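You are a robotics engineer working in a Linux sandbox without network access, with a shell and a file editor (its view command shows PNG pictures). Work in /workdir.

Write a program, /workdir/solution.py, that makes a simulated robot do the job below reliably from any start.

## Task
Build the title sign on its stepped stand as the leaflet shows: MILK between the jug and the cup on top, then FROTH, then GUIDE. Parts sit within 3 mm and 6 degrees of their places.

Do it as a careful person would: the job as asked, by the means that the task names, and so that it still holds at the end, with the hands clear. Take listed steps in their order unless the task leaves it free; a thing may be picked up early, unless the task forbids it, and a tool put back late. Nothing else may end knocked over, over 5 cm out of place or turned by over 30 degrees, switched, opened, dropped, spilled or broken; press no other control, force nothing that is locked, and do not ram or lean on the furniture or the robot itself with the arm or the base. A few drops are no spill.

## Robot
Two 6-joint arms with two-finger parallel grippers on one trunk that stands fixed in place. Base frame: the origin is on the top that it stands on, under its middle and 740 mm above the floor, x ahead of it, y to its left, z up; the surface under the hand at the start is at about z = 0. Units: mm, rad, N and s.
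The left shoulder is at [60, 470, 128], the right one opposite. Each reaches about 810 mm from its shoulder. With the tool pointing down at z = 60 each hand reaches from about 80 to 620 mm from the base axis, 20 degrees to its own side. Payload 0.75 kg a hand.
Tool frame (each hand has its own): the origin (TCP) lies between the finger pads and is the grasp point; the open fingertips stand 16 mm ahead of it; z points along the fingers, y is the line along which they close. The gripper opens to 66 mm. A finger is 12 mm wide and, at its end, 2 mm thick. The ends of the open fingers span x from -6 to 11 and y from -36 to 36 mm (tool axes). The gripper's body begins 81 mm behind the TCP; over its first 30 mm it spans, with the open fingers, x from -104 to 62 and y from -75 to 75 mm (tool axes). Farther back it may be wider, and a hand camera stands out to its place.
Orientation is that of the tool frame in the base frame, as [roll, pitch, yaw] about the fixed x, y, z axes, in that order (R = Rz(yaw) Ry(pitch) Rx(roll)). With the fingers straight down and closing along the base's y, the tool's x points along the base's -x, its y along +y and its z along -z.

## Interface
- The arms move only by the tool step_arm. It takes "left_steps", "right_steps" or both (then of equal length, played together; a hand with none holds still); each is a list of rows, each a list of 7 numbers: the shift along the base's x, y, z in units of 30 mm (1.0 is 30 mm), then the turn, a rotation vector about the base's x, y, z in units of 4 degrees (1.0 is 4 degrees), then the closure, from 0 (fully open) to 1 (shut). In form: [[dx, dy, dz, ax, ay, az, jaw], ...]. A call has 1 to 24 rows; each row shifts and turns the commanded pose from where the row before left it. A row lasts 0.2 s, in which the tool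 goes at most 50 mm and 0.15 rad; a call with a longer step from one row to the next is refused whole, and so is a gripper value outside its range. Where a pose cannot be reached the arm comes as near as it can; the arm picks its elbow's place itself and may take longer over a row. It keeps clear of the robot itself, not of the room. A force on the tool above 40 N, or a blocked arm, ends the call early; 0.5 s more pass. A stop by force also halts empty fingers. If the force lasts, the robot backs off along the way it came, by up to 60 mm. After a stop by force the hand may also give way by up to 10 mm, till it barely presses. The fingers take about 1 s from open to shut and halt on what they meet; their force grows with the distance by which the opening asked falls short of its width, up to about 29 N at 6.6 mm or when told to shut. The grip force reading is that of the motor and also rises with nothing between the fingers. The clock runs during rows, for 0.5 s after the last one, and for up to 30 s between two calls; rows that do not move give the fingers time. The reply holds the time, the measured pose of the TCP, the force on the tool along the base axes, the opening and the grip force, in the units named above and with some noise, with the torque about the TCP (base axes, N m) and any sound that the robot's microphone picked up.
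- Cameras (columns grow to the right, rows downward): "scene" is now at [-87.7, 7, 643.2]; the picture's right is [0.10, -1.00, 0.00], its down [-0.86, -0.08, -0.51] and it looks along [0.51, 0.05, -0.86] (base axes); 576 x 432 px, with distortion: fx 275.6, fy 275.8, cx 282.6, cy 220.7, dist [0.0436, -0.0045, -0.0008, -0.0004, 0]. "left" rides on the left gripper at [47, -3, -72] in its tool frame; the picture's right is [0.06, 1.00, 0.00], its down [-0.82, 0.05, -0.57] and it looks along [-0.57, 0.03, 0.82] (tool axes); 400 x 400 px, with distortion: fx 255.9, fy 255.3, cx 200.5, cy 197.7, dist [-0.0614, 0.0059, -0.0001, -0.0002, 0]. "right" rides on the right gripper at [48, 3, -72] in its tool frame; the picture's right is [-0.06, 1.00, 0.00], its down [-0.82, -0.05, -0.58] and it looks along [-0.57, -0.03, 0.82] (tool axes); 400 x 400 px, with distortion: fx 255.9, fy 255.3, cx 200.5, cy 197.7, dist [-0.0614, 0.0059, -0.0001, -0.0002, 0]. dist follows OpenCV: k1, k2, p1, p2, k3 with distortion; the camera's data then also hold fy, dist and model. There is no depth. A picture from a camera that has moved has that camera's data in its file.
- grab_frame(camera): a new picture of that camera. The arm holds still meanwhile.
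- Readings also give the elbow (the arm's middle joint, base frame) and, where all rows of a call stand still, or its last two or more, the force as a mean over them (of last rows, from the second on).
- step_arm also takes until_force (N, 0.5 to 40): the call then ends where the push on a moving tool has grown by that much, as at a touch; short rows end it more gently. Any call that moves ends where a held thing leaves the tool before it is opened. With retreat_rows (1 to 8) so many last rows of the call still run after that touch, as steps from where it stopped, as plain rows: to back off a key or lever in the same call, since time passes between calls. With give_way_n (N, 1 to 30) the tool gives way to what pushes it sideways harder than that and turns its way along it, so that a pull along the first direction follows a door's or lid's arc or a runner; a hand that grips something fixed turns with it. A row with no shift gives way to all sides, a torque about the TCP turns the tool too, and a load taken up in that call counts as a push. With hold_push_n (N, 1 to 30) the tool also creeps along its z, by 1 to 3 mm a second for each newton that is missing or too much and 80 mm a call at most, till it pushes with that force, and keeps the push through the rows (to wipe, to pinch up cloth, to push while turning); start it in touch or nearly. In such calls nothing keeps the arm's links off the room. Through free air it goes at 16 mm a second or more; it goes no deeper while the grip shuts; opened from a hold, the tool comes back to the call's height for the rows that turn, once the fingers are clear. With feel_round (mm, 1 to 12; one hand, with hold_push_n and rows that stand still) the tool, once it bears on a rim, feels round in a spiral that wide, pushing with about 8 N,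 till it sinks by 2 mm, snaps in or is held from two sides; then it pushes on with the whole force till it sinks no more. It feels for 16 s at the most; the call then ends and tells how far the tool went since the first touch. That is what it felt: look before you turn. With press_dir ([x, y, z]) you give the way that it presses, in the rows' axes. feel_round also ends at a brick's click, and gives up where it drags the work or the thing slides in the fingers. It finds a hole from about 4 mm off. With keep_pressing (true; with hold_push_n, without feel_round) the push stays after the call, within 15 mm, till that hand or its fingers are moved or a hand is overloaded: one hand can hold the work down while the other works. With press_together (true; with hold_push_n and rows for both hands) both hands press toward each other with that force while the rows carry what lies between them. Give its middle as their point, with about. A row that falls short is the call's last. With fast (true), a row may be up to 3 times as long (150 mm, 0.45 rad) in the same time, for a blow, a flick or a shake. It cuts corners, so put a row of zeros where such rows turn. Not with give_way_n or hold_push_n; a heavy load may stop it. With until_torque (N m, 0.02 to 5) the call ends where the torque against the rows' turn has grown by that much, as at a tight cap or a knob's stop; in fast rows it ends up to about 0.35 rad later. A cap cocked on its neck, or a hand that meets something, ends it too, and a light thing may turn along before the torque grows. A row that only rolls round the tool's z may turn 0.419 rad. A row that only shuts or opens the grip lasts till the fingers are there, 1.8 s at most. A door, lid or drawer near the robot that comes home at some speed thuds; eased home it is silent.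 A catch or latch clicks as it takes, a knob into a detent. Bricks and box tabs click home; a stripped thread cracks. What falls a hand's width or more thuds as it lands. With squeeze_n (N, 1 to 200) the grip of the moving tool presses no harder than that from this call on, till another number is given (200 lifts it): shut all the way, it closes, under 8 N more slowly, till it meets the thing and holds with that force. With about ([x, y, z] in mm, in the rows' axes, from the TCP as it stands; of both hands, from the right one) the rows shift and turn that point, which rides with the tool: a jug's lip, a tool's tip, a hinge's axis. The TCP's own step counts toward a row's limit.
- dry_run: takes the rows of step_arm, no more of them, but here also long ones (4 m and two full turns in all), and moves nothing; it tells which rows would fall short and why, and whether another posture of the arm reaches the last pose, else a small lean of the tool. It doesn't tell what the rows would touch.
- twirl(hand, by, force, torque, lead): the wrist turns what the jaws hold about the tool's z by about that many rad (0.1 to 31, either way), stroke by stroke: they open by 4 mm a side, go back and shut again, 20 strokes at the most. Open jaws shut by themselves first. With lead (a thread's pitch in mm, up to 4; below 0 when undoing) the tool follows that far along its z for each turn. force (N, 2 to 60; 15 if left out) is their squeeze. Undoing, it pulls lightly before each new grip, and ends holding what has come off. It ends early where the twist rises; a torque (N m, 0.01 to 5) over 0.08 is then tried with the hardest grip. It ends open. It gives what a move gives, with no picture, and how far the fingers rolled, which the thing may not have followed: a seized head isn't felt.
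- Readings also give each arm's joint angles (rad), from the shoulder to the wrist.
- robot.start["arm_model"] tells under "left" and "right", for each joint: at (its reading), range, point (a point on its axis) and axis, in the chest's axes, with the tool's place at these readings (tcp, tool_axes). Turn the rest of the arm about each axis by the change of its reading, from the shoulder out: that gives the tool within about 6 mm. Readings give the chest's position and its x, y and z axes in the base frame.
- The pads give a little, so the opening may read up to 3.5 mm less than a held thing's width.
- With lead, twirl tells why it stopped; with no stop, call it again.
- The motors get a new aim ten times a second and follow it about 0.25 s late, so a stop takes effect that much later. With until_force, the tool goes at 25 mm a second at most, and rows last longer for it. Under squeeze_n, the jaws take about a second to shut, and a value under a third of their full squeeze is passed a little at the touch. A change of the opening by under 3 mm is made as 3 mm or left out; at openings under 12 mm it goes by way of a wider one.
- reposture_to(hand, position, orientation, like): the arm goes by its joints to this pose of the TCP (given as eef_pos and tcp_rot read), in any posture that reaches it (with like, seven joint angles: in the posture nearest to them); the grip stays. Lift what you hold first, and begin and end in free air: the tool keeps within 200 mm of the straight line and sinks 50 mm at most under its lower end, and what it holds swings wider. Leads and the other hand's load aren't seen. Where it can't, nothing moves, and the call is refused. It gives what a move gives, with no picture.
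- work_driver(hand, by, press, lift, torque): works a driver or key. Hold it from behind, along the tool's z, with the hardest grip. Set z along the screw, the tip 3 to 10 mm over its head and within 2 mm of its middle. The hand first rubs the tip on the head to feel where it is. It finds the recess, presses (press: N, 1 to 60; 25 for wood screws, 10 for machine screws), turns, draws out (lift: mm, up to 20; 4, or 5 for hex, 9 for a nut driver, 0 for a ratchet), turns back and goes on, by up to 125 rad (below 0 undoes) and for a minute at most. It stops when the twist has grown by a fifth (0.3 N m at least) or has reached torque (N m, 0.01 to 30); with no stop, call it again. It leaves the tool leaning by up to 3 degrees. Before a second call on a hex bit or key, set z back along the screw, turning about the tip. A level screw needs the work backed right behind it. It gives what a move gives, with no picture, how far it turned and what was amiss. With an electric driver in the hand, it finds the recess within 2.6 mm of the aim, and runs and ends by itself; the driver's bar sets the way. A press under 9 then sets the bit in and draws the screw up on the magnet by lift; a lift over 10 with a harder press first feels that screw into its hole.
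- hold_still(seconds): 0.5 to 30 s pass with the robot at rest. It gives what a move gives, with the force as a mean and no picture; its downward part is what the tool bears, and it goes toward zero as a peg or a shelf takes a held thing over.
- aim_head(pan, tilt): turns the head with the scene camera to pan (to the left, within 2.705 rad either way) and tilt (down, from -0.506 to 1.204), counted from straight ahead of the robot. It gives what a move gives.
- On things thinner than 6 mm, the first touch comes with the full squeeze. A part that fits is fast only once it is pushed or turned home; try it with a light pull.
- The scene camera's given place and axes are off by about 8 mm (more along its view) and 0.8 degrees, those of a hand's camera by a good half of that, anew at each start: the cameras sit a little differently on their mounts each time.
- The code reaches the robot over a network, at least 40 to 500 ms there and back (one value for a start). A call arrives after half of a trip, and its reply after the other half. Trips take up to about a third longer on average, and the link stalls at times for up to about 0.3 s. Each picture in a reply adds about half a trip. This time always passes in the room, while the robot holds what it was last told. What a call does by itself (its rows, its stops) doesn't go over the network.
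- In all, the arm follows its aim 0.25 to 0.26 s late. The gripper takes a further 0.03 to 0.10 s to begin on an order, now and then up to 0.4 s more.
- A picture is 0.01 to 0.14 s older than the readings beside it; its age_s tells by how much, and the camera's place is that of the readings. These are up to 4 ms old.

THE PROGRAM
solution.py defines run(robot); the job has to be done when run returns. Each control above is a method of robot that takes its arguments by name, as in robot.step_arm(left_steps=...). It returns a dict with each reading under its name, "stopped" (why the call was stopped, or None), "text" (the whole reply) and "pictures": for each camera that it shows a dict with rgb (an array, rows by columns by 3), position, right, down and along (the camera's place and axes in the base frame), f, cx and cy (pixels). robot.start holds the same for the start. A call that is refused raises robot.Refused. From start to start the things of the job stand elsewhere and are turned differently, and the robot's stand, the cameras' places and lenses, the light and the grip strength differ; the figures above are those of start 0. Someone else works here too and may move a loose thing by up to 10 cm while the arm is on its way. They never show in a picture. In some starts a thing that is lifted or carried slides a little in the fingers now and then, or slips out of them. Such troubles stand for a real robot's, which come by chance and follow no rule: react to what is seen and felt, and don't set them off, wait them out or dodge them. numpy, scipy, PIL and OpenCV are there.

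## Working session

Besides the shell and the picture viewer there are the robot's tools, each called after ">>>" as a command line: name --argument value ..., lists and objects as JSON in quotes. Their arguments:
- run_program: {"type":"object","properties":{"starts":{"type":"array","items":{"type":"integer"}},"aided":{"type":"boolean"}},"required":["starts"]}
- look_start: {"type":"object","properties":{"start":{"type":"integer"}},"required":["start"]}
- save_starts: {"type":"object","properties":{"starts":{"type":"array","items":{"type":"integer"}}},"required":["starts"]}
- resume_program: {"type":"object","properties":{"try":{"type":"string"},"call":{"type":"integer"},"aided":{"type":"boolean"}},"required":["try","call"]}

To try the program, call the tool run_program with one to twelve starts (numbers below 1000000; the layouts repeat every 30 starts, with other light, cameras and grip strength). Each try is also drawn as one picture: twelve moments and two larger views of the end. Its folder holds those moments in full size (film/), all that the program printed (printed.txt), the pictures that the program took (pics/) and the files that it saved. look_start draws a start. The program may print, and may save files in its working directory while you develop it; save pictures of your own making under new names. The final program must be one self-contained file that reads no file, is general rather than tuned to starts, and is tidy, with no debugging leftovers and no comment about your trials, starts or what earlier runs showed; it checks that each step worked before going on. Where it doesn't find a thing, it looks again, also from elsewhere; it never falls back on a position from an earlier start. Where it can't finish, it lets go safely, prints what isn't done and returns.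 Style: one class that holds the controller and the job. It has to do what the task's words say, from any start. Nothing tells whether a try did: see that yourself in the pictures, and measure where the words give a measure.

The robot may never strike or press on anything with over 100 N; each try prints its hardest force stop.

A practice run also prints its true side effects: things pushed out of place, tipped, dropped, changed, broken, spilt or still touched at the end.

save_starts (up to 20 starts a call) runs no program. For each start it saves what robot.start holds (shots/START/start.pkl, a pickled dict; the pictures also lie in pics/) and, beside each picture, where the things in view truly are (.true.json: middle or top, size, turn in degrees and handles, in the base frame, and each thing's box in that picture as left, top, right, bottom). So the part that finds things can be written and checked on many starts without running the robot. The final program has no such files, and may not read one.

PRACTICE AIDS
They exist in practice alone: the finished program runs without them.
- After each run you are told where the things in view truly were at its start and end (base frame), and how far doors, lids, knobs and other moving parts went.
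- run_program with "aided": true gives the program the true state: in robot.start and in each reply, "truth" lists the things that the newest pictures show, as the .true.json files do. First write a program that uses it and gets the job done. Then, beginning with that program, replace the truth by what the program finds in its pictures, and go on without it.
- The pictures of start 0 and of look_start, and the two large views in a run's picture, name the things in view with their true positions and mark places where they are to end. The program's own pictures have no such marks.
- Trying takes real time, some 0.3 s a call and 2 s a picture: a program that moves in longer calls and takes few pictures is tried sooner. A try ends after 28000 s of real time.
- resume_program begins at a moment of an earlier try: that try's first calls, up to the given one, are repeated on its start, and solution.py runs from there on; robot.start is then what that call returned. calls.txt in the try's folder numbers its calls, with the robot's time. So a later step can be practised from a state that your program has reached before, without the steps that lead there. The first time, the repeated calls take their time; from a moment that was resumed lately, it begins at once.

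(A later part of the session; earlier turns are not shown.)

```bash
cd /workdir && cat src/g_core.py
```

```text
# A step that could not be done as planned; the job looks again and goes on.
Setback = RuntimeError
SEEN = 0.5
CREEP = (0.3, 0.3, 0.12), (0.04, 0.04, 0.1)


class SignBuilder:
    """Holds the map of the table, drives both arms and does the job."""

    def __init__(self, robot):
        self.robot = robot
        self.covariance = np.zeros((0, 0))
        self.things = []
        self.obstacles = robot_parts()
        self.clutter = np.zeros((len(GRID_X), len(GRID_Y)))
        self.placed, self.hints, self.bad_spots, self.failures = {}, [], [], Counter()
        self.mishap = False
        self.arms = [self.make_arm(name) for name in SIDES]
        self.head = Record(errors=np.zeros(6), state=self.new_state(spread(np.eye(4), (6, 6, 10), 0.7)))

    def make_arm(self, name):
        start = self.robot.start
        arm = Record(name=name, side=SIDES[name], errors=np.zeros(len(ARM_DOUBT)),
                     state=self.new_state(np.diag(ARM_DOUBT ** 2)), local=np.eye(4), trim=np.zeros(6),
                     lead=np.zeros(6), held=None, hold=None, grip=None, parked=False, pressed=False,
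                     unsure=False)
        self.read(arm, start)
        arm.command = arm.joints + 0.8 * joint_lag(arm.side, arm.joints)[0]
        arm.aim, arm.opening = arm.joints, arm.width
        view = make_view(start['pictures'][name])
        arm.mount = camera_mount(view, inv(chain(arm.side, arm.joints)[0]) @ view.pose, arm.width)
        return arm

    # ------------------------------------------------------------ the map

    def new_state(self, covariance):
        """Adds unknowns to the joint estimate; returns their indices."""
        count = len(self.covariance)
        self.covariance = np.pad(self.covariance, (0, len(covariance)))
        self.covariance[count:, count:] = covariance
        return np.arange(count, len(self.covariance))

    def put_on_map(self, thing, pose, place, angle, parent=None):
        """Notes where a thing is, give or take `place` mm and `angle` degrees."""
        self.carry(thing, pose)
        thing.pose, thing.parent = pose, parent
        if thing.state is None:
            thing.state = self.new_state(np.eye(6))
        self.covariance[thing.state] = self.covariance[:, thing.state] = 0
        self.loosen(thing, place, angle)
        if not among(thing, self.things):
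            self.things.append(thing)
        return thing

    def take_off_map(self, thing):
        gone = self.family(thing)
        self.things = [other for other in self.things if not among(other, gone)]
        self.placed = {seat: part for seat, part in self.placed.items() if not among(part, gone)}

    def loosen(self, thing, place, angle):
        """Allows for a slide and a turn; single numbers mean on a level."""
        level_axes = np.isscalar(place)
        self.covariance[np.ix_(thing.state, thing.state)] += spread(
            np.eye(4) if level_axes else thing.pose, (place, place, 0.05) if level_axes else place,
            (0.02, 0.02, angle) if level_axes else angle)

    def family(self, thing):
        return [other for other in self.things if among(thing, ancestry(other))]

    def carry(self, thing, pose):
        """Moves a thing on the map, with all that rides on it."""
        motion = pose @ inv(thing.pose)
        for member in self.family(thing):
            member.pose = motion @ member.pose

    def all_of(self, *kinds):
        return [thing for thing in self.things if thing.kind in kinds]

    @property
    def stand(self):
        return self.all_of('stand')[0]

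    def missing(self, kinds):
        """Those of the job's things of these kinds that are not on the map."""
        return [kind for kind in kinds for _ in range(INVENTORY[kind] - len(self.all_of(kind)))]

    def refine(self, view, things, lead=None, guesses=(), needed=0.4):
        """Fits things to a picture; if they match, updates the map and the calibration.

        Guesses for the pose of `lead` (a thing or the view) are tried as well.
        """
        movers = [view]
        for thing in things:
            movers += [link for link in ancestry(thing) if not among(link, movers)]
        links = np.zeros((6 * len(movers), len(self.covariance)))
        links[:6, view.state] = view.rates
        for number, thing in enumerate(movers[1:], 1):
            links[6 * number:6 * number + 6, thing.state] = np.eye(6)
        prior = links @ self.covariance @ links.T
        prior[:6, :6] += view.jitter
        blockers = self.things + view.riders
        saved = [(item, item.pose) for item in [view] + blockers]

        def trial(subjects, reaches, start):
            nudges, posterior = fit(view, subjects, blockers, movers, prior, reaches, start)
            scores, counts = agreement(view, subjects, blockers)
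            for item, pose in saved:
                item.pose = pose
            surprise = nudges @ np.linalg.solve(prior, nudges)
            return Record(nudges=nudges, posterior=posterior, scores=scores, surprise=surprise,
                          score=scores @ counts / (counts.sum() + 5),
                          evidence=(scores - 0.3) @ counts - surprise / 4)

        trials = [trial(things, reaches, None) for reaches in ((3, 2, 2), (8, 5, 3, 2))]
        for guess in guesses:
            start = np.concatenate([gap(guess, lead.pose) * (mover is lead) for mover in movers])
            trials.append(trial(things, (6, 4, 3, 2), start))
        best = max(trials, key=lambda result: result.evidence)
        matching = [thing for thing, score in zip(things, best.scores) if score > 0.3]
        if 0 < len(matching) < len(things):
            best = trial(matching, (3, 2), best.nudges)
        if best.score < needed or best.surprise > 80 + 5 * len(movers):
            return False
        gain = self.covariance @ links.T @ inv(prior)
        self.covariance -= gain @ (prior - best.posterior) @ gain.T
        self.covariance = (self.covariance + self.covariance.T) / 2
        change = gain @ best.nudges
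        for thing in sorted(self.things, key=lambda t: -len(list(ancestry(t)))):
            self.carry(thing, nudge(thing.pose, change[thing.state]))
        for body in self.arms + [self.head]:
            body.errors = body.errors + change[body.state]
        seen_from = nudge(view.pose, best.nudges[:6])
        for rider in view.riders:
            rider.pose = seen_from @ inv(view.pose) @ rider.pose
        view.pose = seen_from
        if view.arm is not None:
            view.arm.local = np.eye(4)
            view.arm.local = view.pose @ inv(self.tool(view.arm) @ view.arm.mount)
        return True

    # ------------------------------------------------------------ looking

    def snap(self, arm):
        """A picture from a hand's camera, posed by the calibrated readings."""
        view = make_view(self.robot.grab_frame(camera=arm.name)['pictures'][arm.name])
        self.covariance[arm.state, arm.state] += (0.01 * ARM_DOUBT) ** 2
        arm.local = np.eye(4)
        view.pose = self.tool(arm) @ arm.mount
        view.arm, view.state, view.riders = arm, arm.state, []
        view.rates = error_rates(arm.side, arm.joints + arm.errors[:6], view.pose[:3, 3])
        view.jitter = spread(view.pose, 0.6, 0.2)
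        mask_fingers(view, arm.mount, arm.width + bool(arm.held))
        if arm.held:
            arm.held.pose, arm.held.parent = self.tool(arm) @ arm.hold, view
            view.riders.append(arm.held)
        return view

    def head_view(self, pan, tilt):
        self.robot.aim_head(pan=pan, tilt=tilt)
        view = make_view(self.robot.grab_frame(camera='scene')['pictures']['scene'])
        view.pose = view.pose @ nudge(np.eye(4), self.head.errors)
        view.arm, view.state, view.riders = None, self.head.state, []
        view.rates, view.jitter = np.kron(np.eye(2), view.pose[:3, :3]), spread(view.pose, 1.5, 0.15)
        for arm in self.arms:
            for outline in arm_outlines(arm.side, arm.joints):
                mask_hull(view, outline)
        self.absorb(view)
        return view

    def look(self, arm):
        """Takes a picture with a hand's camera and brings the map up to date."""
        view = self.snap(arm)
        self.absorb(view)
        if arm.held and not arm.unsure and self.track_held(view) < 0.25:
            arm.unsure = True
            raise Setback('the part in the hand cannot be made out')
        return view

    def absorb(self, view):
        things = self.showing(view)
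        if things:
            for thing in things:
                self.loosen(thing, *CREEP)
            doubt = view.rates @ self.covariance[np.ix_(view.state, view.state)] @ view.rates.T
            span = 3 * view.focal[0] * np.sqrt(np.trace(doubt[3:, 3:]) + np.trace(doubt[:3, :3]) / 250 ** 2)
            self.refine(view, things, view, camera_guesses(view, things, min(span, 40)) if span > 9 else ())

    def showing(self, view, least=12):
        """The things of which the view should show enough to judge them."""
        if not self.things:
            return []
        edges = visible_edges(view, self.things, self.things + view.riders)
        counts = np.bincount(edges.owner, minlength=len(self.things))
        return [thing for thing, count in zip(self.things, counts)
                if count >= least and (view.arm is None or thing.kind != 'leaflet')]

    def score(self, view, *things):
        scores, counts = agreement(view, things, self.things + view.riders)
        return scores @ counts / (counts.sum() + 5)

    def confirm(self, view, thing):
        """Whether the view shows the thing where the map has it, or so near that it can be put right."""
        root = list(ancestry(thing))[-1]
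        family = [root] + [member for member in self.family(root) if member is not root]
        judged, needed = (family, SEEN - 0.12) if root.kind == 'stand' and thing.kind not in GLYPHS else ([thing], SEEN)
        if self.score(view, *judged) > SEEN + 0.1:
            return True
        others = [other for other in self.things + view.riders if not among(other, family)]
        swing = min(15, 900 / root.shape.radius)
        poses = [nudge(root.pose, np.r_[0, 0, 0, UP * yaw * DEG]) for yaw in steps(swing, swing / 5)]
        self.loosen(root, 4, swing / 3)
        self.refine(view, self.showing(view) or [thing], root,
                    pose_guesses(view, family, others, poses, level_slides(12, 1)))
        return self.score(view, *judged) > needed

    def track_held(self, view):
        """Fits the held part, which may have slid down or swung between the pads; returns the score."""
        arm = view.arm
        part, tool = arm.held, view.pose @ inv(arm.mount)
        expected, pad, closing = tool @ arm.hold, tool @ frame(FINGERTIP - (0, 0, 4)), tool[:3, 1]
        lever = np.eye(6)
        lever[:3, 3:] = np.cross((expected - pad)[:3, 3], np.eye(3))
        doubt = lever @ spread(tool, (0.7, 0.5, 0.7), (1, 1.5, 1)) @ lever.T
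        down, swing = -unit(UP - closing * closing[2]), 10 if arm.pressed else 3
        angles = np.outer((2, 4, 7, 10, 14, 18) if is_rail(part) else (4, 8, 12, 16, 20), (1, -1)).flat
        best = Record(evidence=-np.inf)
        for drop, angle in [*product((0, 2, 4, 6, 8, 10, 13, -3), [0]), *product((0, 4), angles)]:
            part.pose = frame(drop * down) @ pad @ turn(y=angle) @ inv(pad) @ expected
            fit(view, [part], self.things + [part], [part], doubt, (3, 2, 2))
            (score,), (count,) = agreement(view, [part], self.things + [part])
            moved = gap(part.pose @ inv(expected) @ pad, pad)
            sunk, aside = moved[:3] @ down, moved[:3] @ np.cross(down, closing)
            oddness = norm([sunk / (5 if sunk > 0 else 1.5), aside / 1.5, moved[3:] @ closing / DEG / swing])
            evidence = (score - 0.15) * count - 3 * (oddness + bool(drop or angle))
            if evidence > best.evidence:
                best = Record(evidence=evidence, score=score * count / (count + 5), pose=part.pose)
        part.pose, arm.hold, arm.pressed = best.pose, inv(tool) @ best.pose, False
        return best.score

    def vantage(self, target, distance=190, azimuth=None, slope=50, arms=None, either_side=False, lowest=85):
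        """An arm and a tool pose from which its camera sees the target, as nearly as asked as can be."""
        options, arms = [], arms or [arm for arm in self.arms if not arm.held]
        for arm, yaw, dip, range_ in product(arms, range(-180, 180, 15), (42, 50, 60, 70, 82),
                                             (distance, distance + 60)):
            eye = target - range_ * (turn(z=yaw) @ turn(y=dip))[:3, 0]
            pose = frame(eye) @ turn(z=yaw) @ turn(y=105 + dip) @ frame(-arm.mount[:3, 3])
            joints = self.joints(arm, pose)
            if joints is None or joints[2] < 0.6:
                continue
            period = 180 if either_side else 360
            off = 0 if azimuth is None else abs((yaw - azimuth + period / 2) % period - period / 2)
            cost = (off / 25) ** 2 + ((dip - slope) / 18) ** 2 + (range_ - distance) / 50
            options.append((cost + 0.4 * np.abs(joints - arm.joints).sum(), arm, pose, eye, joints))
        probes = target + lattice((-8, 8), (-8, 8), (-8, 10))
        options.sort(key=lambda option: option[0])
        for most_hidden in (0, 4, 8):
            for _, arm, pose, eye, joints in options:
                covers = [t for t in self.things if clearance(target[None], [t]) > 8]
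                if hidden(eye, probes, covers).sum() <= most_hidden and self.room(arm, joints).min() > 25 \
                        and self.swept(arm, joints)[:, 2].min() > lowest:
                    return arm, pose
        raise Setback('no place to look from')

    def look_at(self, target, *wishes, **more_wishes):
        arm, pose = self.vantage(target, *wishes, **more_wishes)
        arm.opening = FULL_OPENING
        self.travel(arm, pose, 25)
        return self.look(arm)

    # ------------------------------------------------------------ moving

    def read(self, arm, reply):
        axes = Rotation.from_euler('xyz', reply[arm.name + '_tcp_rot']).as_matrix()
        joints = joints_for(arm.side, frame(reply[arm.name + '_eef_pos'], axes))
        coarse = np.delete(reply[arm.name + '_joint angles'], 2)
        arm.joints = joints if joints is not None and np.abs(joints - coarse).max() < 0.05 else coarse
        arm.width = reply[arm.name + '_grip_width']

    def tool(self, arm, joints=None):
        """Where the tool truly is at these readings (by default the present ones)."""
        base, hand = mountings(arm.side, arm.errors)
        joints = arm.joints if joints is None else joints
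        return arm.local @ base @ chain(arm.side, joints + arm.errors[:6])[0] @ hand

    def joints(self, arm, pose):
        """The readings at which the tool truly has this pose; None if out of reach."""
        base, hand = mountings(arm.side, arm.errors)
        joints = joints_for(arm.side, inv(arm.local @ base) @ pose @ inv(hand))
        if joints is None:
            return None
        joints = joints - arm.errors[:6]
        return joints if ((joints > JOINT_LOW) & (joints < JOINT_HIGH)).all() else None

    def rows(self, arm, commands):
        poses = [chain(arm.side, joints)[0] for joints in [arm.command] + commands]
        closure = float(np.clip(1 - arm.opening / FULL_OPENING, 0, 1))
        return [(gap(b, a) / np.repeat((30, 4 * DEG), 3)).tolist() + [closure]
                for a, b in zip(poses, poses[1:])]

    def send(self, arm, commands):
        """Plays joint commands, one a row, and watches for stops and for a lost part."""
        arm.parked = False
        for first in range(0, len(commands), 24):
            batch = commands[first:first + 24]
            reply = self.robot.step_arm(**{arm.name + '_steps': self.rows(arm, batch)})
            arm.command = batch[-1]
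            for each in self.arms:
                self.read(each, reply)
            if reply['stopped']:
                arm.command = arm.aim = arm.joints
            if arm.held and arm.width < THICK - 5:
                self.lose(arm.held, apply(self.tool(arm) @ arm.hold, arm.held.shape.middle))
                arm.held = None
                raise Setback('the part slipped out of the fingers')
            if reply['stopped']:
                raise Setback('the arm was stopped: ' + reply['stopped'])

    def follow(self, arm, path, pace=45.0, free=True):
        """Goes through joint waypoints at `pace` mm a row, allowing for sag and friction.

        In free air, what the arm still misses by is learned as a trim for the next short move.
        """
        commands, before, last = [arm.command], arm.joints, arm.joints if free else arm.aim
        if np.abs(path[-1] - before).sum() > 0.8:
            arm.trim = np.zeros(6)
        for joints in path:
            (sag, band), way = joint_lag(arm.side, joints), joints - last
            lead = np.where(np.abs(way) > 1.5e-3, np.sign(way), arm.lead)
            if pace < 20 and (lead != arm.lead).any():
                commands.append(commands[-1] + band * (lead - arm.lead))
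            start, end = commands[-1], joints + sag + arm.trim + band * lead
            samples = [chain(arm.side, q)[0]
                       for q in np.linspace(start, end, 2 + int(np.abs(end - start).sum() * 3))]
            strides = np.max([apart(a, b) for a, b in zip(samples, samples[1:])], 0) * (len(samples) - 1)
            count = int(max(strides[0] / pace, strides[1] / (pace / 6))) + 1
            commands += list(np.linspace(start, end, count + 1)[1:])
            last, arm.lead = joints, lead
        arm.aim, arm.pressed = last, arm.pressed or not free
        self.send(arm, commands[1:] + [commands[-1]] * (pace > 20))
        if free:
            lag = arm.command - arm.joints - sag
            if np.abs(lag).max() > 3 * MOST_TRIM:
                raise Setback('the arm fell short')
            moved = (np.abs(way) > 2e-3) & (np.abs(arm.joints - before) > 2e-3)
            trim = np.where(moved, lag - band * arm.lead, np.clip(arm.trim, lag - band, lag + band))
            arm.trim = trim.clip(-MOST_TRIM, MOST_TRIM)
            arm.lead = ((lag - arm.trim) / band).clip(-1, 1)

    def glide(self, arm, poses, pace=12.0, free=True):
        """Takes the tool through poses along straight lines."""
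        path, last = [], self.tool(arm, None if free else arm.aim)
        for pose in poses:
            step = gap(pose, last)
            count = int(norm(step[:3]) / 25) + 1
            path += [self.joints(arm, nudge(last, step * (k + 1) / count)) for k in range(count)]
            last = pose
        if any(joints is None for joints in path):
            raise Setback('out of reach')
        self.follow(arm, path, pace, free)

    def settle(self, arm, pose, tolerance, point=FINGERTIP, tries=4):
        """Brings a point of the tool to rest within `tolerance`, and twice that in height."""
        before = np.zeros(3)
        for attempt in range(tries + 1):
            miss = apply(self.tool(arm), point) - apply(pose, point)
            if norm(before) > 6 and miss @ before > 0.75 * before @ before:
                raise Setback('something is in the way of the hand')
            if attempt == tries or norm(miss * (1, 1, 0.5)) < tolerance and apart(self.tool(arm), pose)[1] < 1:
                return miss
            self.glide(arm, [pose])
            before = miss

    def set_jaws(self, arm, opening):
        arm.opening = opening
        self.send(arm, [arm.command])

    def swept(self, arm, joints):
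        """Points on the hand, the forearm and what the hand holds."""
        tool, (_, _, pivots) = self.tool(arm, joints), chain(arm.side, joints)
        points = [apply(tool, hand_points(max(arm.width, arm.opening))),
                  np.linspace(pivots[2], pivots[4], 8) - (0, 0, 40)]
        if arm.held:
            points.append(apply(tool @ arm.hold, box_points(arm.held.shape.low, arm.held.shape.high, 12)))
        return np.vstack(points)

    def space(self, points, but=()):
        """How far the points keep from the things on the map, and from the table and its clutter."""
        things = [thing for thing in self.things + self.obstacles if not among(thing, but)]
        return np.array([clearance(points, things), (points[:, 2] - 0.7 * cell_values(self.clutter, points)).min()])

    def room(self, arm, joints):
        return self.space(self.swept(arm, joints))

    def raised(self, arm, joints, height, pull=0):
        """The posture with the tool higher up and drawn in, leaning toward the shoulder if it must."""
        pose = self.tool(arm, joints)
        inward = unit((shoulder(arm.side) - pose[:3, 3]) * (1, 1, 0))
        for lean in range(0, 44, 2):
            step = np.r_[inward * (pull + 6 * max(0, lean - 24)) + (0, 0, height),
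                         np.cross((0, 0, 1), inward) * lean * DEG]
            found = self.joints(arm, nudge(pose, step))
            if found is not None and found[2] > min(0.6, joints[2]):
                return found
        return None

    def rise(self, arm, height):
        above = self.raised(arm, arm.joints, height) if height else None
        if above is not None:
            self.follow(arm, [above], 12)

    def route(self, arm, goal):
        """Joint waypoints to the goal that keep clear of everything on the map."""
        start, best = arm.joints, Record(lack=np.inf, danger=np.inf)
        rooms = np.array([self.room(arm, joints) for joints in (start, goal)])
        ends = np.array([self.tool(arm, joints)[:3, 3] for joints in (start, goal)])
        hanging = ends[0, 2] - self.swept(arm, start)[:, 2].min()
        floor = 80 + hanging if norm(ends[0] - ends[1]) > 100 else 0
        for pull, rise in product((0, 80, -60, 160), (0, 25, 50, 90, 140, 200)):
            top = max(*ends[:, 2], floor) + rise
            path = [self.raised(arm, joints, top - end[2], pull) for joints, end in zip((start, goal), ends)]
            if any(joints is None for joints in path):
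                continue
            path, lack, danger = [start] + path + [goal], 0.0, 0.0
            samples = [np.linspace(a, b, 2 + int(np.abs(b - a) @ (22, 20, 20, 10, 10, 6)))[1:]
                       for a, b in zip(path, path[1:])]
            for joints in np.vstack(samples):
                away, room = norm(self.tool(arm, joints)[:3, 3] - ends, axis=1), self.room(arm, joints)
                wanted = (rooms - 3 + 0.25 * away[:, None]).min(0).clip(None, 25)
                wanted[1] = min(wanted[1], *rooms[away < 250, 1] - 3, 25)
                lack, danger = max(lack, *wanted - room), max(danger, *np.minimum(wanted - 4, 8) - room)
                if (danger, lack) > (best.danger, best.lack):
                    break
            if (danger, lack) < (best.danger, best.lack):
                best = Record(lack=lack, danger=danger, path=path[1:])
            if lack == 0:
                break
        if best.danger > 5:
            raise Setback('no clear way')
        return best.path

    def travel(self, arm, pose, pace=45.0, make_way=True):
        """Takes the tool to a pose in free air, the other arm first making way."""
        if make_way:
            self.park(*[other for other in self.arms if other is not arm])
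        arm.local = np.eye(4)
        goal = self.joints(arm, pose)
        if goal is None:
            raise Setback('out of reach')
        path = self.route(arm, goal)
        path = [b for a, b in zip([arm.joints] + path, path) if np.abs(b - a).max() > 0.01] or [goal]
        self.follow(arm, path, pace)

    def park(self, *arms):
        for arm in arms:
            if not arm.parked:
                self.travel(arm, shift(230, 470 * arm.side, 300) @ DOWN, make_way=False)
                arm.parked = True
```

```bash
cd /workdir && cat src/h_survey.py src/i_plan.py
```

```text
    # ------------------------------------------------------------ surveying

    def locate(self, view, kind):
        """Looks for a stand, rack or rail in a head view; returns the best match and its score."""
        paint, *size = FOOTPRINTS[kind]
        mask = paint_masks(view)[paint] & ~silhouettes(view, self.things)
        doubt, best = spread(np.eye(4), (8, 8, 0.3), (0.05, 0.05, 3)), (0.0, None)
        for pose in footprint_matches(view, mask, *size, 12):
            if not within_reach(pose[:3, 3]):
                continue
            results = []
            for rival in ('rail5', 'rail6') if paint == 'tan' else (kind,):
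                thing = make_thing(rival, pose)
                guesses = pose_guesses(view, [thing], self.things, [pose @ turn(z=a) for a in steps(9, 1.5)],
                                       level_slides(40, 2.5), 3)
                results.append(best_fit(view, thing, self.things, guesses, doubt)[1:] + (rival,))
            score, pose, winner = max(results, key=lambda result: result[0])
            if winner == kind and score > best[0]:
                best = score, pose
            if best[0] > 0.6:
                break
        return best

    def locate_leaflet(self, view):
        leaflet = make_thing('leaflet', level(*self.stand.pose[:2, 3] + (140, 0), 0, -90))
        guesses = pose_guesses(view, [leaflet], self.things, [leaflet.pose @ turn(z=a) for a in steps(16, 2)],
                               level_slides(130, 5))
        return best_fit(view, leaflet, self.things, guesses, spread(np.eye(4), (10, 10, 1), (0.05, 0.05, 3)))[1:]

    def update_fixtures(self, view):
        """Adds the large things that a head view shows, and follows those that were moved."""
        for thing in self.showing(view, 60):
            if thing.kind in FOOTPRINTS and thing.parent is None and self.score(view, thing) < 0.33:
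                everything = self.things
                self.things = [t for t in everything if not among(thing, ancestry(t))]
                score, pose = self.locate(view, thing.kind)
                self.things = everything
                if score > SEEN:
                    pose = min((pose, pose @ turn(z=180)), key=lambda p: apart(p, thing.pose)[1])
                    self.put_on_map(thing, pose, 10, 3)
                    self.absorb(view)
                elif is_rail(thing):
                    self.take_off_map(thing)
        for kind in self.missing(('stand', 'leaflet', 'rail6', 'rail5', 'rack')):
            if kind != 'stand' and self.missing(['stand']):
                break
            score, pose = self.locate_leaflet(view) if kind == 'leaflet' else self.locate(view, kind)
            if score > SEEN:
                self.put_on_map(make_thing(kind, pose), pose, (25, 25, 0.1), (0.03, 0.03, 3))
                self.absorb(view)

    def head_survey(self, aims=HEAD_AIMS):
        """Looks over the table with the head, the arms out of the way."""
        self.park(*self.arms)
        views = []
        for aim in aims:
            views.append(self.head_view(*aim))
            self.update_fixtures(views[-1])
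        for kind in self.missing(('stand', 'leaflet')):
            raise Setback('the %s is not in sight' % kind)
        self.update_clutter(views)
        return views

    def update_clutter(self, views):
        heights = []
        for view in views:
            known = silhouettes(view, self.things, 5) | (view.mask > 0)
            heights.append(clutter_heights(view, known))
        self.clutter = np.max(heights, 0)
        self.clutter[norm(lattice(GRID_X, GRID_Y), axis=1).reshape(self.clutter.shape) < 70] = 0
        # Glass and thin things don't show, so the hands stay high out beyond the shoulders.
        self.clutter[np.ix_(GRID_X > 150, np.abs(GRID_Y) > 500)] += 260
        self.clutter = self.clutter.clip(0, 300)
        self.obstacles = robot_parts() + [back_wall(self.all_of('leaflet')[0])]

    def calibrate(self, arm):
        """Looks at the stand from two sides, which tells how the arm's readings are off."""
        for aside in (-25, -80, -55):
            view = self.look_at(apply(self.stand.pose, (-50 * arm.side, -10, 60)), 250,
                                heading(self.stand.pose) + 90 + aside * arm.side, 55, [arm])
            if aside != -25 and self.score(view, self.stand) > SEEN:
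                return
        raise Setback('the %s hand cannot make out the stand' % arm.name)

    def read_rack(self, view, rack):
        """Tells which of the missing pieces stand in a rack's free places."""
        kinds = self.missing(GLYPHS)
        seats = [rack.pose @ shift(x, y, RACK_HEIGHT) for x, y in RACK_SEATS]
        seats = [seat for seat in seats if all(apart(seat, t.pose)[0] > 15 for t in self.things)]
        evidence, fits, slides, found = np.zeros((len(seats), len(kinds))), {}, [], []
        for (i, seat), kind in product(enumerate(seats), set(kinds)):
            piece, turns = make_thing(kind, seat), (0,) if kind in SYMMETRIC else (0, 180)
            guesses = pose_guesses(view, [piece], self.things, [seat @ turn(z=yaw) for yaw in turns],
                                   level_slides(10, 1))
            fits[i, kind] = best_fit(view, piece, self.things, guesses, spread(seat, *IN_RACK))
            evidence[i, [k == kind for k in kinds]] = max(fits[i, kind][0], 0)
        for i, k in zip(*linear_sum_assignment(evidence, maximize=True)):
            _, score, pose = fits[i, kinds[k]]
            if score > SEEN and evidence[i, k] > 0.85 * evidence[i].max():
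                seat = seats[i] @ turn(z=180 * (apart(pose, seats[i])[1] > 90))
                found.append(self.put_on_map(make_thing(kinds[k], seat), seat, *IN_RACK, rack))
                slides.append((pose - seat)[:3, 3])
        if found:
            self.loosen(rack, 2, 1)
            self.refine(view, self.showing(view), rack, [frame(np.median(slides, 0)) @ rack.pose])
        for piece in found:
            if self.score(view, piece) < SEEN - 0.05:
                self.take_off_map(piece)

    def identify(self, view, lead):
        """What the patch of colour near a lead could be: missing pieces and poses, the likeliest first."""
        near = [s for s in sightings(view, self.things) if s.paint == lead.paint and norm(s.place - lead.place) < 90]
        sighting, found = max(near, key=lambda s: s.merit - norm(s.place - lead.place) / 60, default=None), []
        for free in (False, True) if sighting else ():
            if free and (not self.mishap or found and found[0].score > 0.65):
                break
            for kind in set(self.missing(PAINTED[lead.paint])):
                piece = make_thing(kind, np.eye(4))
                for guess in (tumbled_guesses(view, piece, self.things, sighting.place) if free
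                              else resting_guesses(view, piece, self.things, sighting.pixel)):
                    evidence, score, pose = best_fit(view, piece, self.things, [guess],
                                                     free_doubt(view, guess) if free else LOOSE)
                    if all(max(apart(pose, other.pose)) > 5 or other.kind != kind for other in found):
                        found.append(Record(evidence=evidence, score=score, pose=pose, kind=kind, free=free, view=view))
            found.sort(key=lambda match: -match.evidence)
        return found[:8]

    def map_piece(self, matches, views):
        """Maps the piece that suits all views best, if it suits each of them."""
        best = Record(evidence=15, piece=None)
        for match in matches:
            piece = make_thing(match.kind, match.pose)
            evidence, scores = cross_fit(sorted(views, key=lambda view: view is not match.view), piece,
                                         self.things, match.free)
            evidence *= 0.85 if match.free else 1
            if evidence > best.evidence and scores.min() > SEEN - 0.12 and scores.max() > SEEN + 0.03:
                best = Record(evidence=evidence, piece=piece, doubt=((2, 2, 2), (3, 3, 3)) if match.free else (3, 4))
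        if best.piece:
            self.put_on_map(best.piece, best.piece.pose, *best.doubt)
            self.absorb(views[-1])
        return best.piece

    def inspect(self, lead):
        """Looks at a lead from high up and, if it may be a piece, from near by; returns the views."""
        views = [self.look_at(lead.place, 250, slope=65, lowest=165)]
        matches = self.identify(views[0], lead)
        for aside in (45, -45):
            if not matches or matches[0].score < 0.4:
                break
            best = max(matches, key=lambda match: match.evidence)
            lead = Record(paint=lead.paint, place=apply(best.pose, PIECE_CENTRE))
            distance, lowest = (170, 85) if best.score > 0.55 else (230, 140)
            azimuth = np.arctan2(*(lead.place - views[0].pose[:3, 3])[1::-1]) / DEG + aside
            views.append(self.look_at(lead.place, distance, azimuth, 55, lowest=lowest))
            matches += self.identify(views[-1], lead)
            if self.map_piece(matches, [views[0], views[-1]]):
                break
        return views

    def find_pieces(self):
        """Maps the missing pieces: in the racks, where the head sees them, or behind things."""
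        for aside in (0, 20):
            for rack in self.all_of('rack'):
                if len(self.missing(PAINTED['white'])) > aside / 20:
                    self.read_rack(self.look_at(middle(rack) + (0, 0, 25), 200,
                                                heading(rack.pose) + 90 + aside), rack)
        views, leads, tried, self.hints = self.head_survey(), self.hints, [], []
        unseen = np.array([p for p in lattice(GRID_X[::6], GRID_Y[::6], [25])
                           if within_reach(p) and abs(p[1]) < 560
                           and clearance(p[None], self.things + self.obstacles) > 5])
        unseen = unseen[cell_values(self.clutter, unseen) < 60]
        for _ in range(16):
            if not self.missing(GLYPHS):
                break
            for view in views:
                leads += sightings(view, self.things)
                in_view = in_sight(view, *project(view, unseen), 15)
                unseen = unseen[~in_view | hidden(view.pose[:3, 3], unseen, self.things)]
            leads = [lead for lead in leads if self.missing(PAINTED[lead.paint])
                     and clearance(lead.place[None], self.obstacles) > -20
                     and all(norm(lead.place - old.place) > 35 or lead.paint != old.paint for old in tried)
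                     and all(norm((lead.place - middle(t))[:2]) > 25 for t in self.all_of(*PAINTED[lead.paint]))]
            leads.sort(key=lambda lead: norm(lead.place - middle(self.stand)) / 500 - lead.merit)
            views = []
            try:
                if leads and (leads[0].merit - norm(leads[0].place - middle(self.stand)) / 500 > 0.7
                              or not len(unseen)):
                    tried.append(leads[0])
                    views = self.inspect(leads[0])
                elif len(unseen):
                    crowd = (norm(unseen[:, None] - unseen, axis=2) < 90).sum(1).clip(0, 12)
                    spot = unseen[(norm(unseen - middle(self.stand), axis=1) - 15 * crowd).argmin()]
                    unseen = unseen[norm(unseen - spot, axis=1) > 30]
                    views = [self.look_at(spot, 280, slope=65, lowest=180)]
                else:
                    break
            except Setback as setback:
                print('While searching:', setback)
        if tried:
            self.head_survey()

    # ------------------------------------------------------------ planning

    def seat_poses(self, seat):
        """The poses that a part may have in a seat; a rail may lie either way round."""
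        row, slot = seat
        if slot is None:
            return [self.stand.pose @ shift(0, *STEP_SEATS[row]) @ turn(z=yaw) for yaw in (0, 180)]
        rail = self.placed[row, None]
        reversed_ = rail.pose[:3, 0] @ self.stand.pose[:3, 0] < 0
        return [rail.pose @ turn(z=180 * reversed_) @ shift(slot_x(slot, len(ROWS[row])), 0, RAIL_HEIGHT)]

    def reach_cost(self, arm, *tools):
        """How awkward these tool poses are for the arm; infinite if one is out of reach."""
        cost = 0.0
        for tool in tools:
            joints = self.joints(arm, tool)
            behind_pole = tool[0, 3] < 110 and tool[1, 3] * arm.side < 0
            if joints is None or behind_pole or joints[2] < 0.45 \
                    or min(*joints - JOINT_LOW, *JOINT_HIGH - joints) < 0.05:
                return np.inf
            cramped = 200 - norm((tool[:3, 3] - shoulder(arm.side))[:2])
            cost = max(cost, 25 * max(0, 1 - joints[2]) ** 2 + 8 * max(0, abs(joints[5]) - 2.6)
                       + max(0, cramped) / 6 + 20 * max(0, 0.45 - joints[4]))
        return cost

    def crowding_cost(self, tool, width, play, way, but):
        """How near the hand comes to other things, its fingers shut and open, and on its way in."""
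        shut, wide = (apply(tool, hand_points(width + extra)) for extra in (0, play))
        if way[2] < 0.98:
            wide = np.vstack([wide, wide + 20 * way, wide + 45 * way])
        room, clutter = self.space(wide, but)
        room = min(room, wide[:, 2].min())
        if room < -1:
            return np.inf
        return max(0, 5 - room) ** 2 / 2 + max(0, 1 - self.space(shut, but)[0]) + max(0, -clutter) / 2

    def resting_cost(self, arm, grip, part, pose):
        """The cost of a grip on a part that rests at this pose."""
        tool, way = pose @ (grip.entry if pose is part.pose else grip.pose), approach(grip, pose)
        if tool[2, 2] > -0.3 or way[2] < 0.45:
            return np.inf
        cost = self.reach_cost(arm, tool, shift(z=45) @ tool, frame(45 * way) @ tool)
        if cost < np.inf:
            cost += self.crowding_cost(tool, grip.width, grip.play, way, [part]) + 6 * (1 - way[2])
        if cost < 30 and norm((tool[:3, 3] - shoulder(arm.side))[:2]) < 200:
            rows = self.rows(arm, [self.joints(arm, tool)])
            cost += 40 * ('fall short' in self.robot.dry_run(**{arm.name + '_steps': rows})['text'])
        return cost

    def seating_cost(self, arm, grip, part, pose):
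        if not grip.facing:
            return np.inf
        tool, rail = pose @ grip.pose, is_rail(part)
        hover = shift(z=40) @ pose @ tipped(grip.facing, 0 if rail else 5) @ grip.pose
        cost = self.reach_cost(arm, tool, shift(z=40) @ tool, hover)
        if cost < np.inf:
            cost += self.crowding_cost(tool, grip.width, OPEN_TO_LEAVE, UP, [part] + [self.stand] * rail)
        if rail and pose[2, 3] < STEP_SEATS[0][1] - 10:
            # A leaning hand's back finger would come down on the edge of the next step.
            cost += 5 * max(0, np.arccos(-tool[2, 2].clip(-1, 1)) / DEG - 9)
        return cost

    def free_spots(self, part, rests):
        """Poses in which the part could rest on bare table, with the cost of being hemmed in."""
        others = [thing for thing in self.things + self.obstacles if thing is not part]
        outline, spots = box_points(part.shape.low, part.shape.high, 14), []
        for x, y, yaw, rest in product(range(110, 420, 35), steps(315, 35), range(0, 360, 30), rests):
            pose = level(x, y, 0, yaw) @ rest
            points = apply(pose, outline)
            if not cell_values(self.clutter, points).any():
                room = clearance(points, others)
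                if room > 12:
                    tried = sum(norm(spot - (x, y)) < 60 for spot in self.bad_spots)
                    spots.append((max(0, 50 - room) / 10 + np.hypot(x - 220, y) / 200 + 10 * tried, pose))
        return sorted(spots, key=lambda spot: spot[0])

    def present_grip(self):
        """The grip of the hand that holds something, as it is by now."""
        return Record(**{**vars(self.holder.grip), 'pose': inv(self.holder.hold)})

    def ways(self, cost_of, choices, seat):
        """The feasible ones of the (arm, grip, part, pose) choices, the cheapest first."""
        found = []
        for arm, grip, part, pose in choices:
            cost = grip.cost + cost_of(arm, grip, part, pose)
            cost += 2 * self.failures[seat, arm.name, grip.facing] + 5 * self.failures[seat, arm.name, id(grip.entry)]
            if cost < np.inf:
                found.append(Record(cost=cost, arm=arm, grip=grip, part=part, pose=pose))
        return sorted(found, key=lambda way: way.cost)

    def plan(self, seat):
        """The next move toward filling a seat, if there is one: straight there, or to a spot for a better grip."""
        every, holder, best = grips_for(kind_for(seat)), self.holder, Record(cost=np.inf)
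        parts = [holder.held] if holder else self.spare(seat)
        for grips in ([grip for grip in every if grip.cost < UNUSUAL], every):
            if best.cost < 2.5 * REGRIP_COST:
                break
            if holder:
                starts = [Record(cost=0, arm=holder, grip=self.present_grip(), part=holder.held)]
                grips = grips + [starts[0].grip]
            else:
                starts = self.ways(self.resting_cost, [(arm, grip, part, part.pose) for arm, grip, part
                                                       in product(self.arms, grips, parts)], seat)
            ends = self.ways(self.seating_cost, product(self.arms, grips, parts[:1], self.seat_poses(seat)), seat)
            for start, end in product(starts, ends):
                cost = start.cost + end.cost - end.grip.cost
                if start.arm is end.arm and start.grip is end.grip and cost < best.cost:
                    best = Record(cost=cost, start=start, goal=end.pose, final=True)
            best = self.best_spot(starts, ends, rests_of(parts[0])[:1], best)
        if best.cost > 5 * REGRIP_COST and not is_rail(parts[0]):
            uprighting = [Record(cost=2.5 * REGRIP_COST, arm=arm, grip=grip, part=parts[0])
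                          for arm, grip in product(self.arms, every) if stands_up(grip)]
            best = self.best_spot(starts, uprighting, RESTS[1:], best)
        return best if best.cost < np.inf else None

    def best_spot(self, starts, ends, rests, best):
        """The cheapest move to the table from which one of the ends can follow, if it beats `best`."""
        def varied(ways):
            firsts = {}
            for way in ways:
                if any((rest @ way.grip.pose)[2, 2] < -0.45 for rest in rests):
                    firsts.setdefault((way.arm.name, *way.grip.pose[:3, :3].round(1).flat), way)
            return list(firsts.values())[:8]

        def cheapest(ways, pose, limit):
            found = np.inf, None
            for way in ways:
                if way.cost < min(found[0], limit):
                    cost = way.cost + self.resting_cost(way.arm, way.grip, way.part, pose)
                    found = min(found, (cost, way), key=lambda item: item[0])
            return found

        starts, ends = varied(starts), varied(ends)
        if not starts or not ends or best.cost < REGRIP_COST + starts[0].cost + ends[0].cost:
            return best
        for cost, pose in self.free_spots(starts[0].part, rests)[:1000]:
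            allowance = best.cost - REGRIP_COST - cost - 1
            if allowance < starts[0].cost + ends[0].cost:
                break
            first, start = cheapest(starts, pose, allowance - ends[0].cost)
            second = cheapest(ends, pose, allowance - first)[0] if first < np.inf else np.inf
            if first + second < allowance:
                best = Record(cost=REGRIP_COST + cost + first + second, start=start, goal=pose, final=False)
        return best
```

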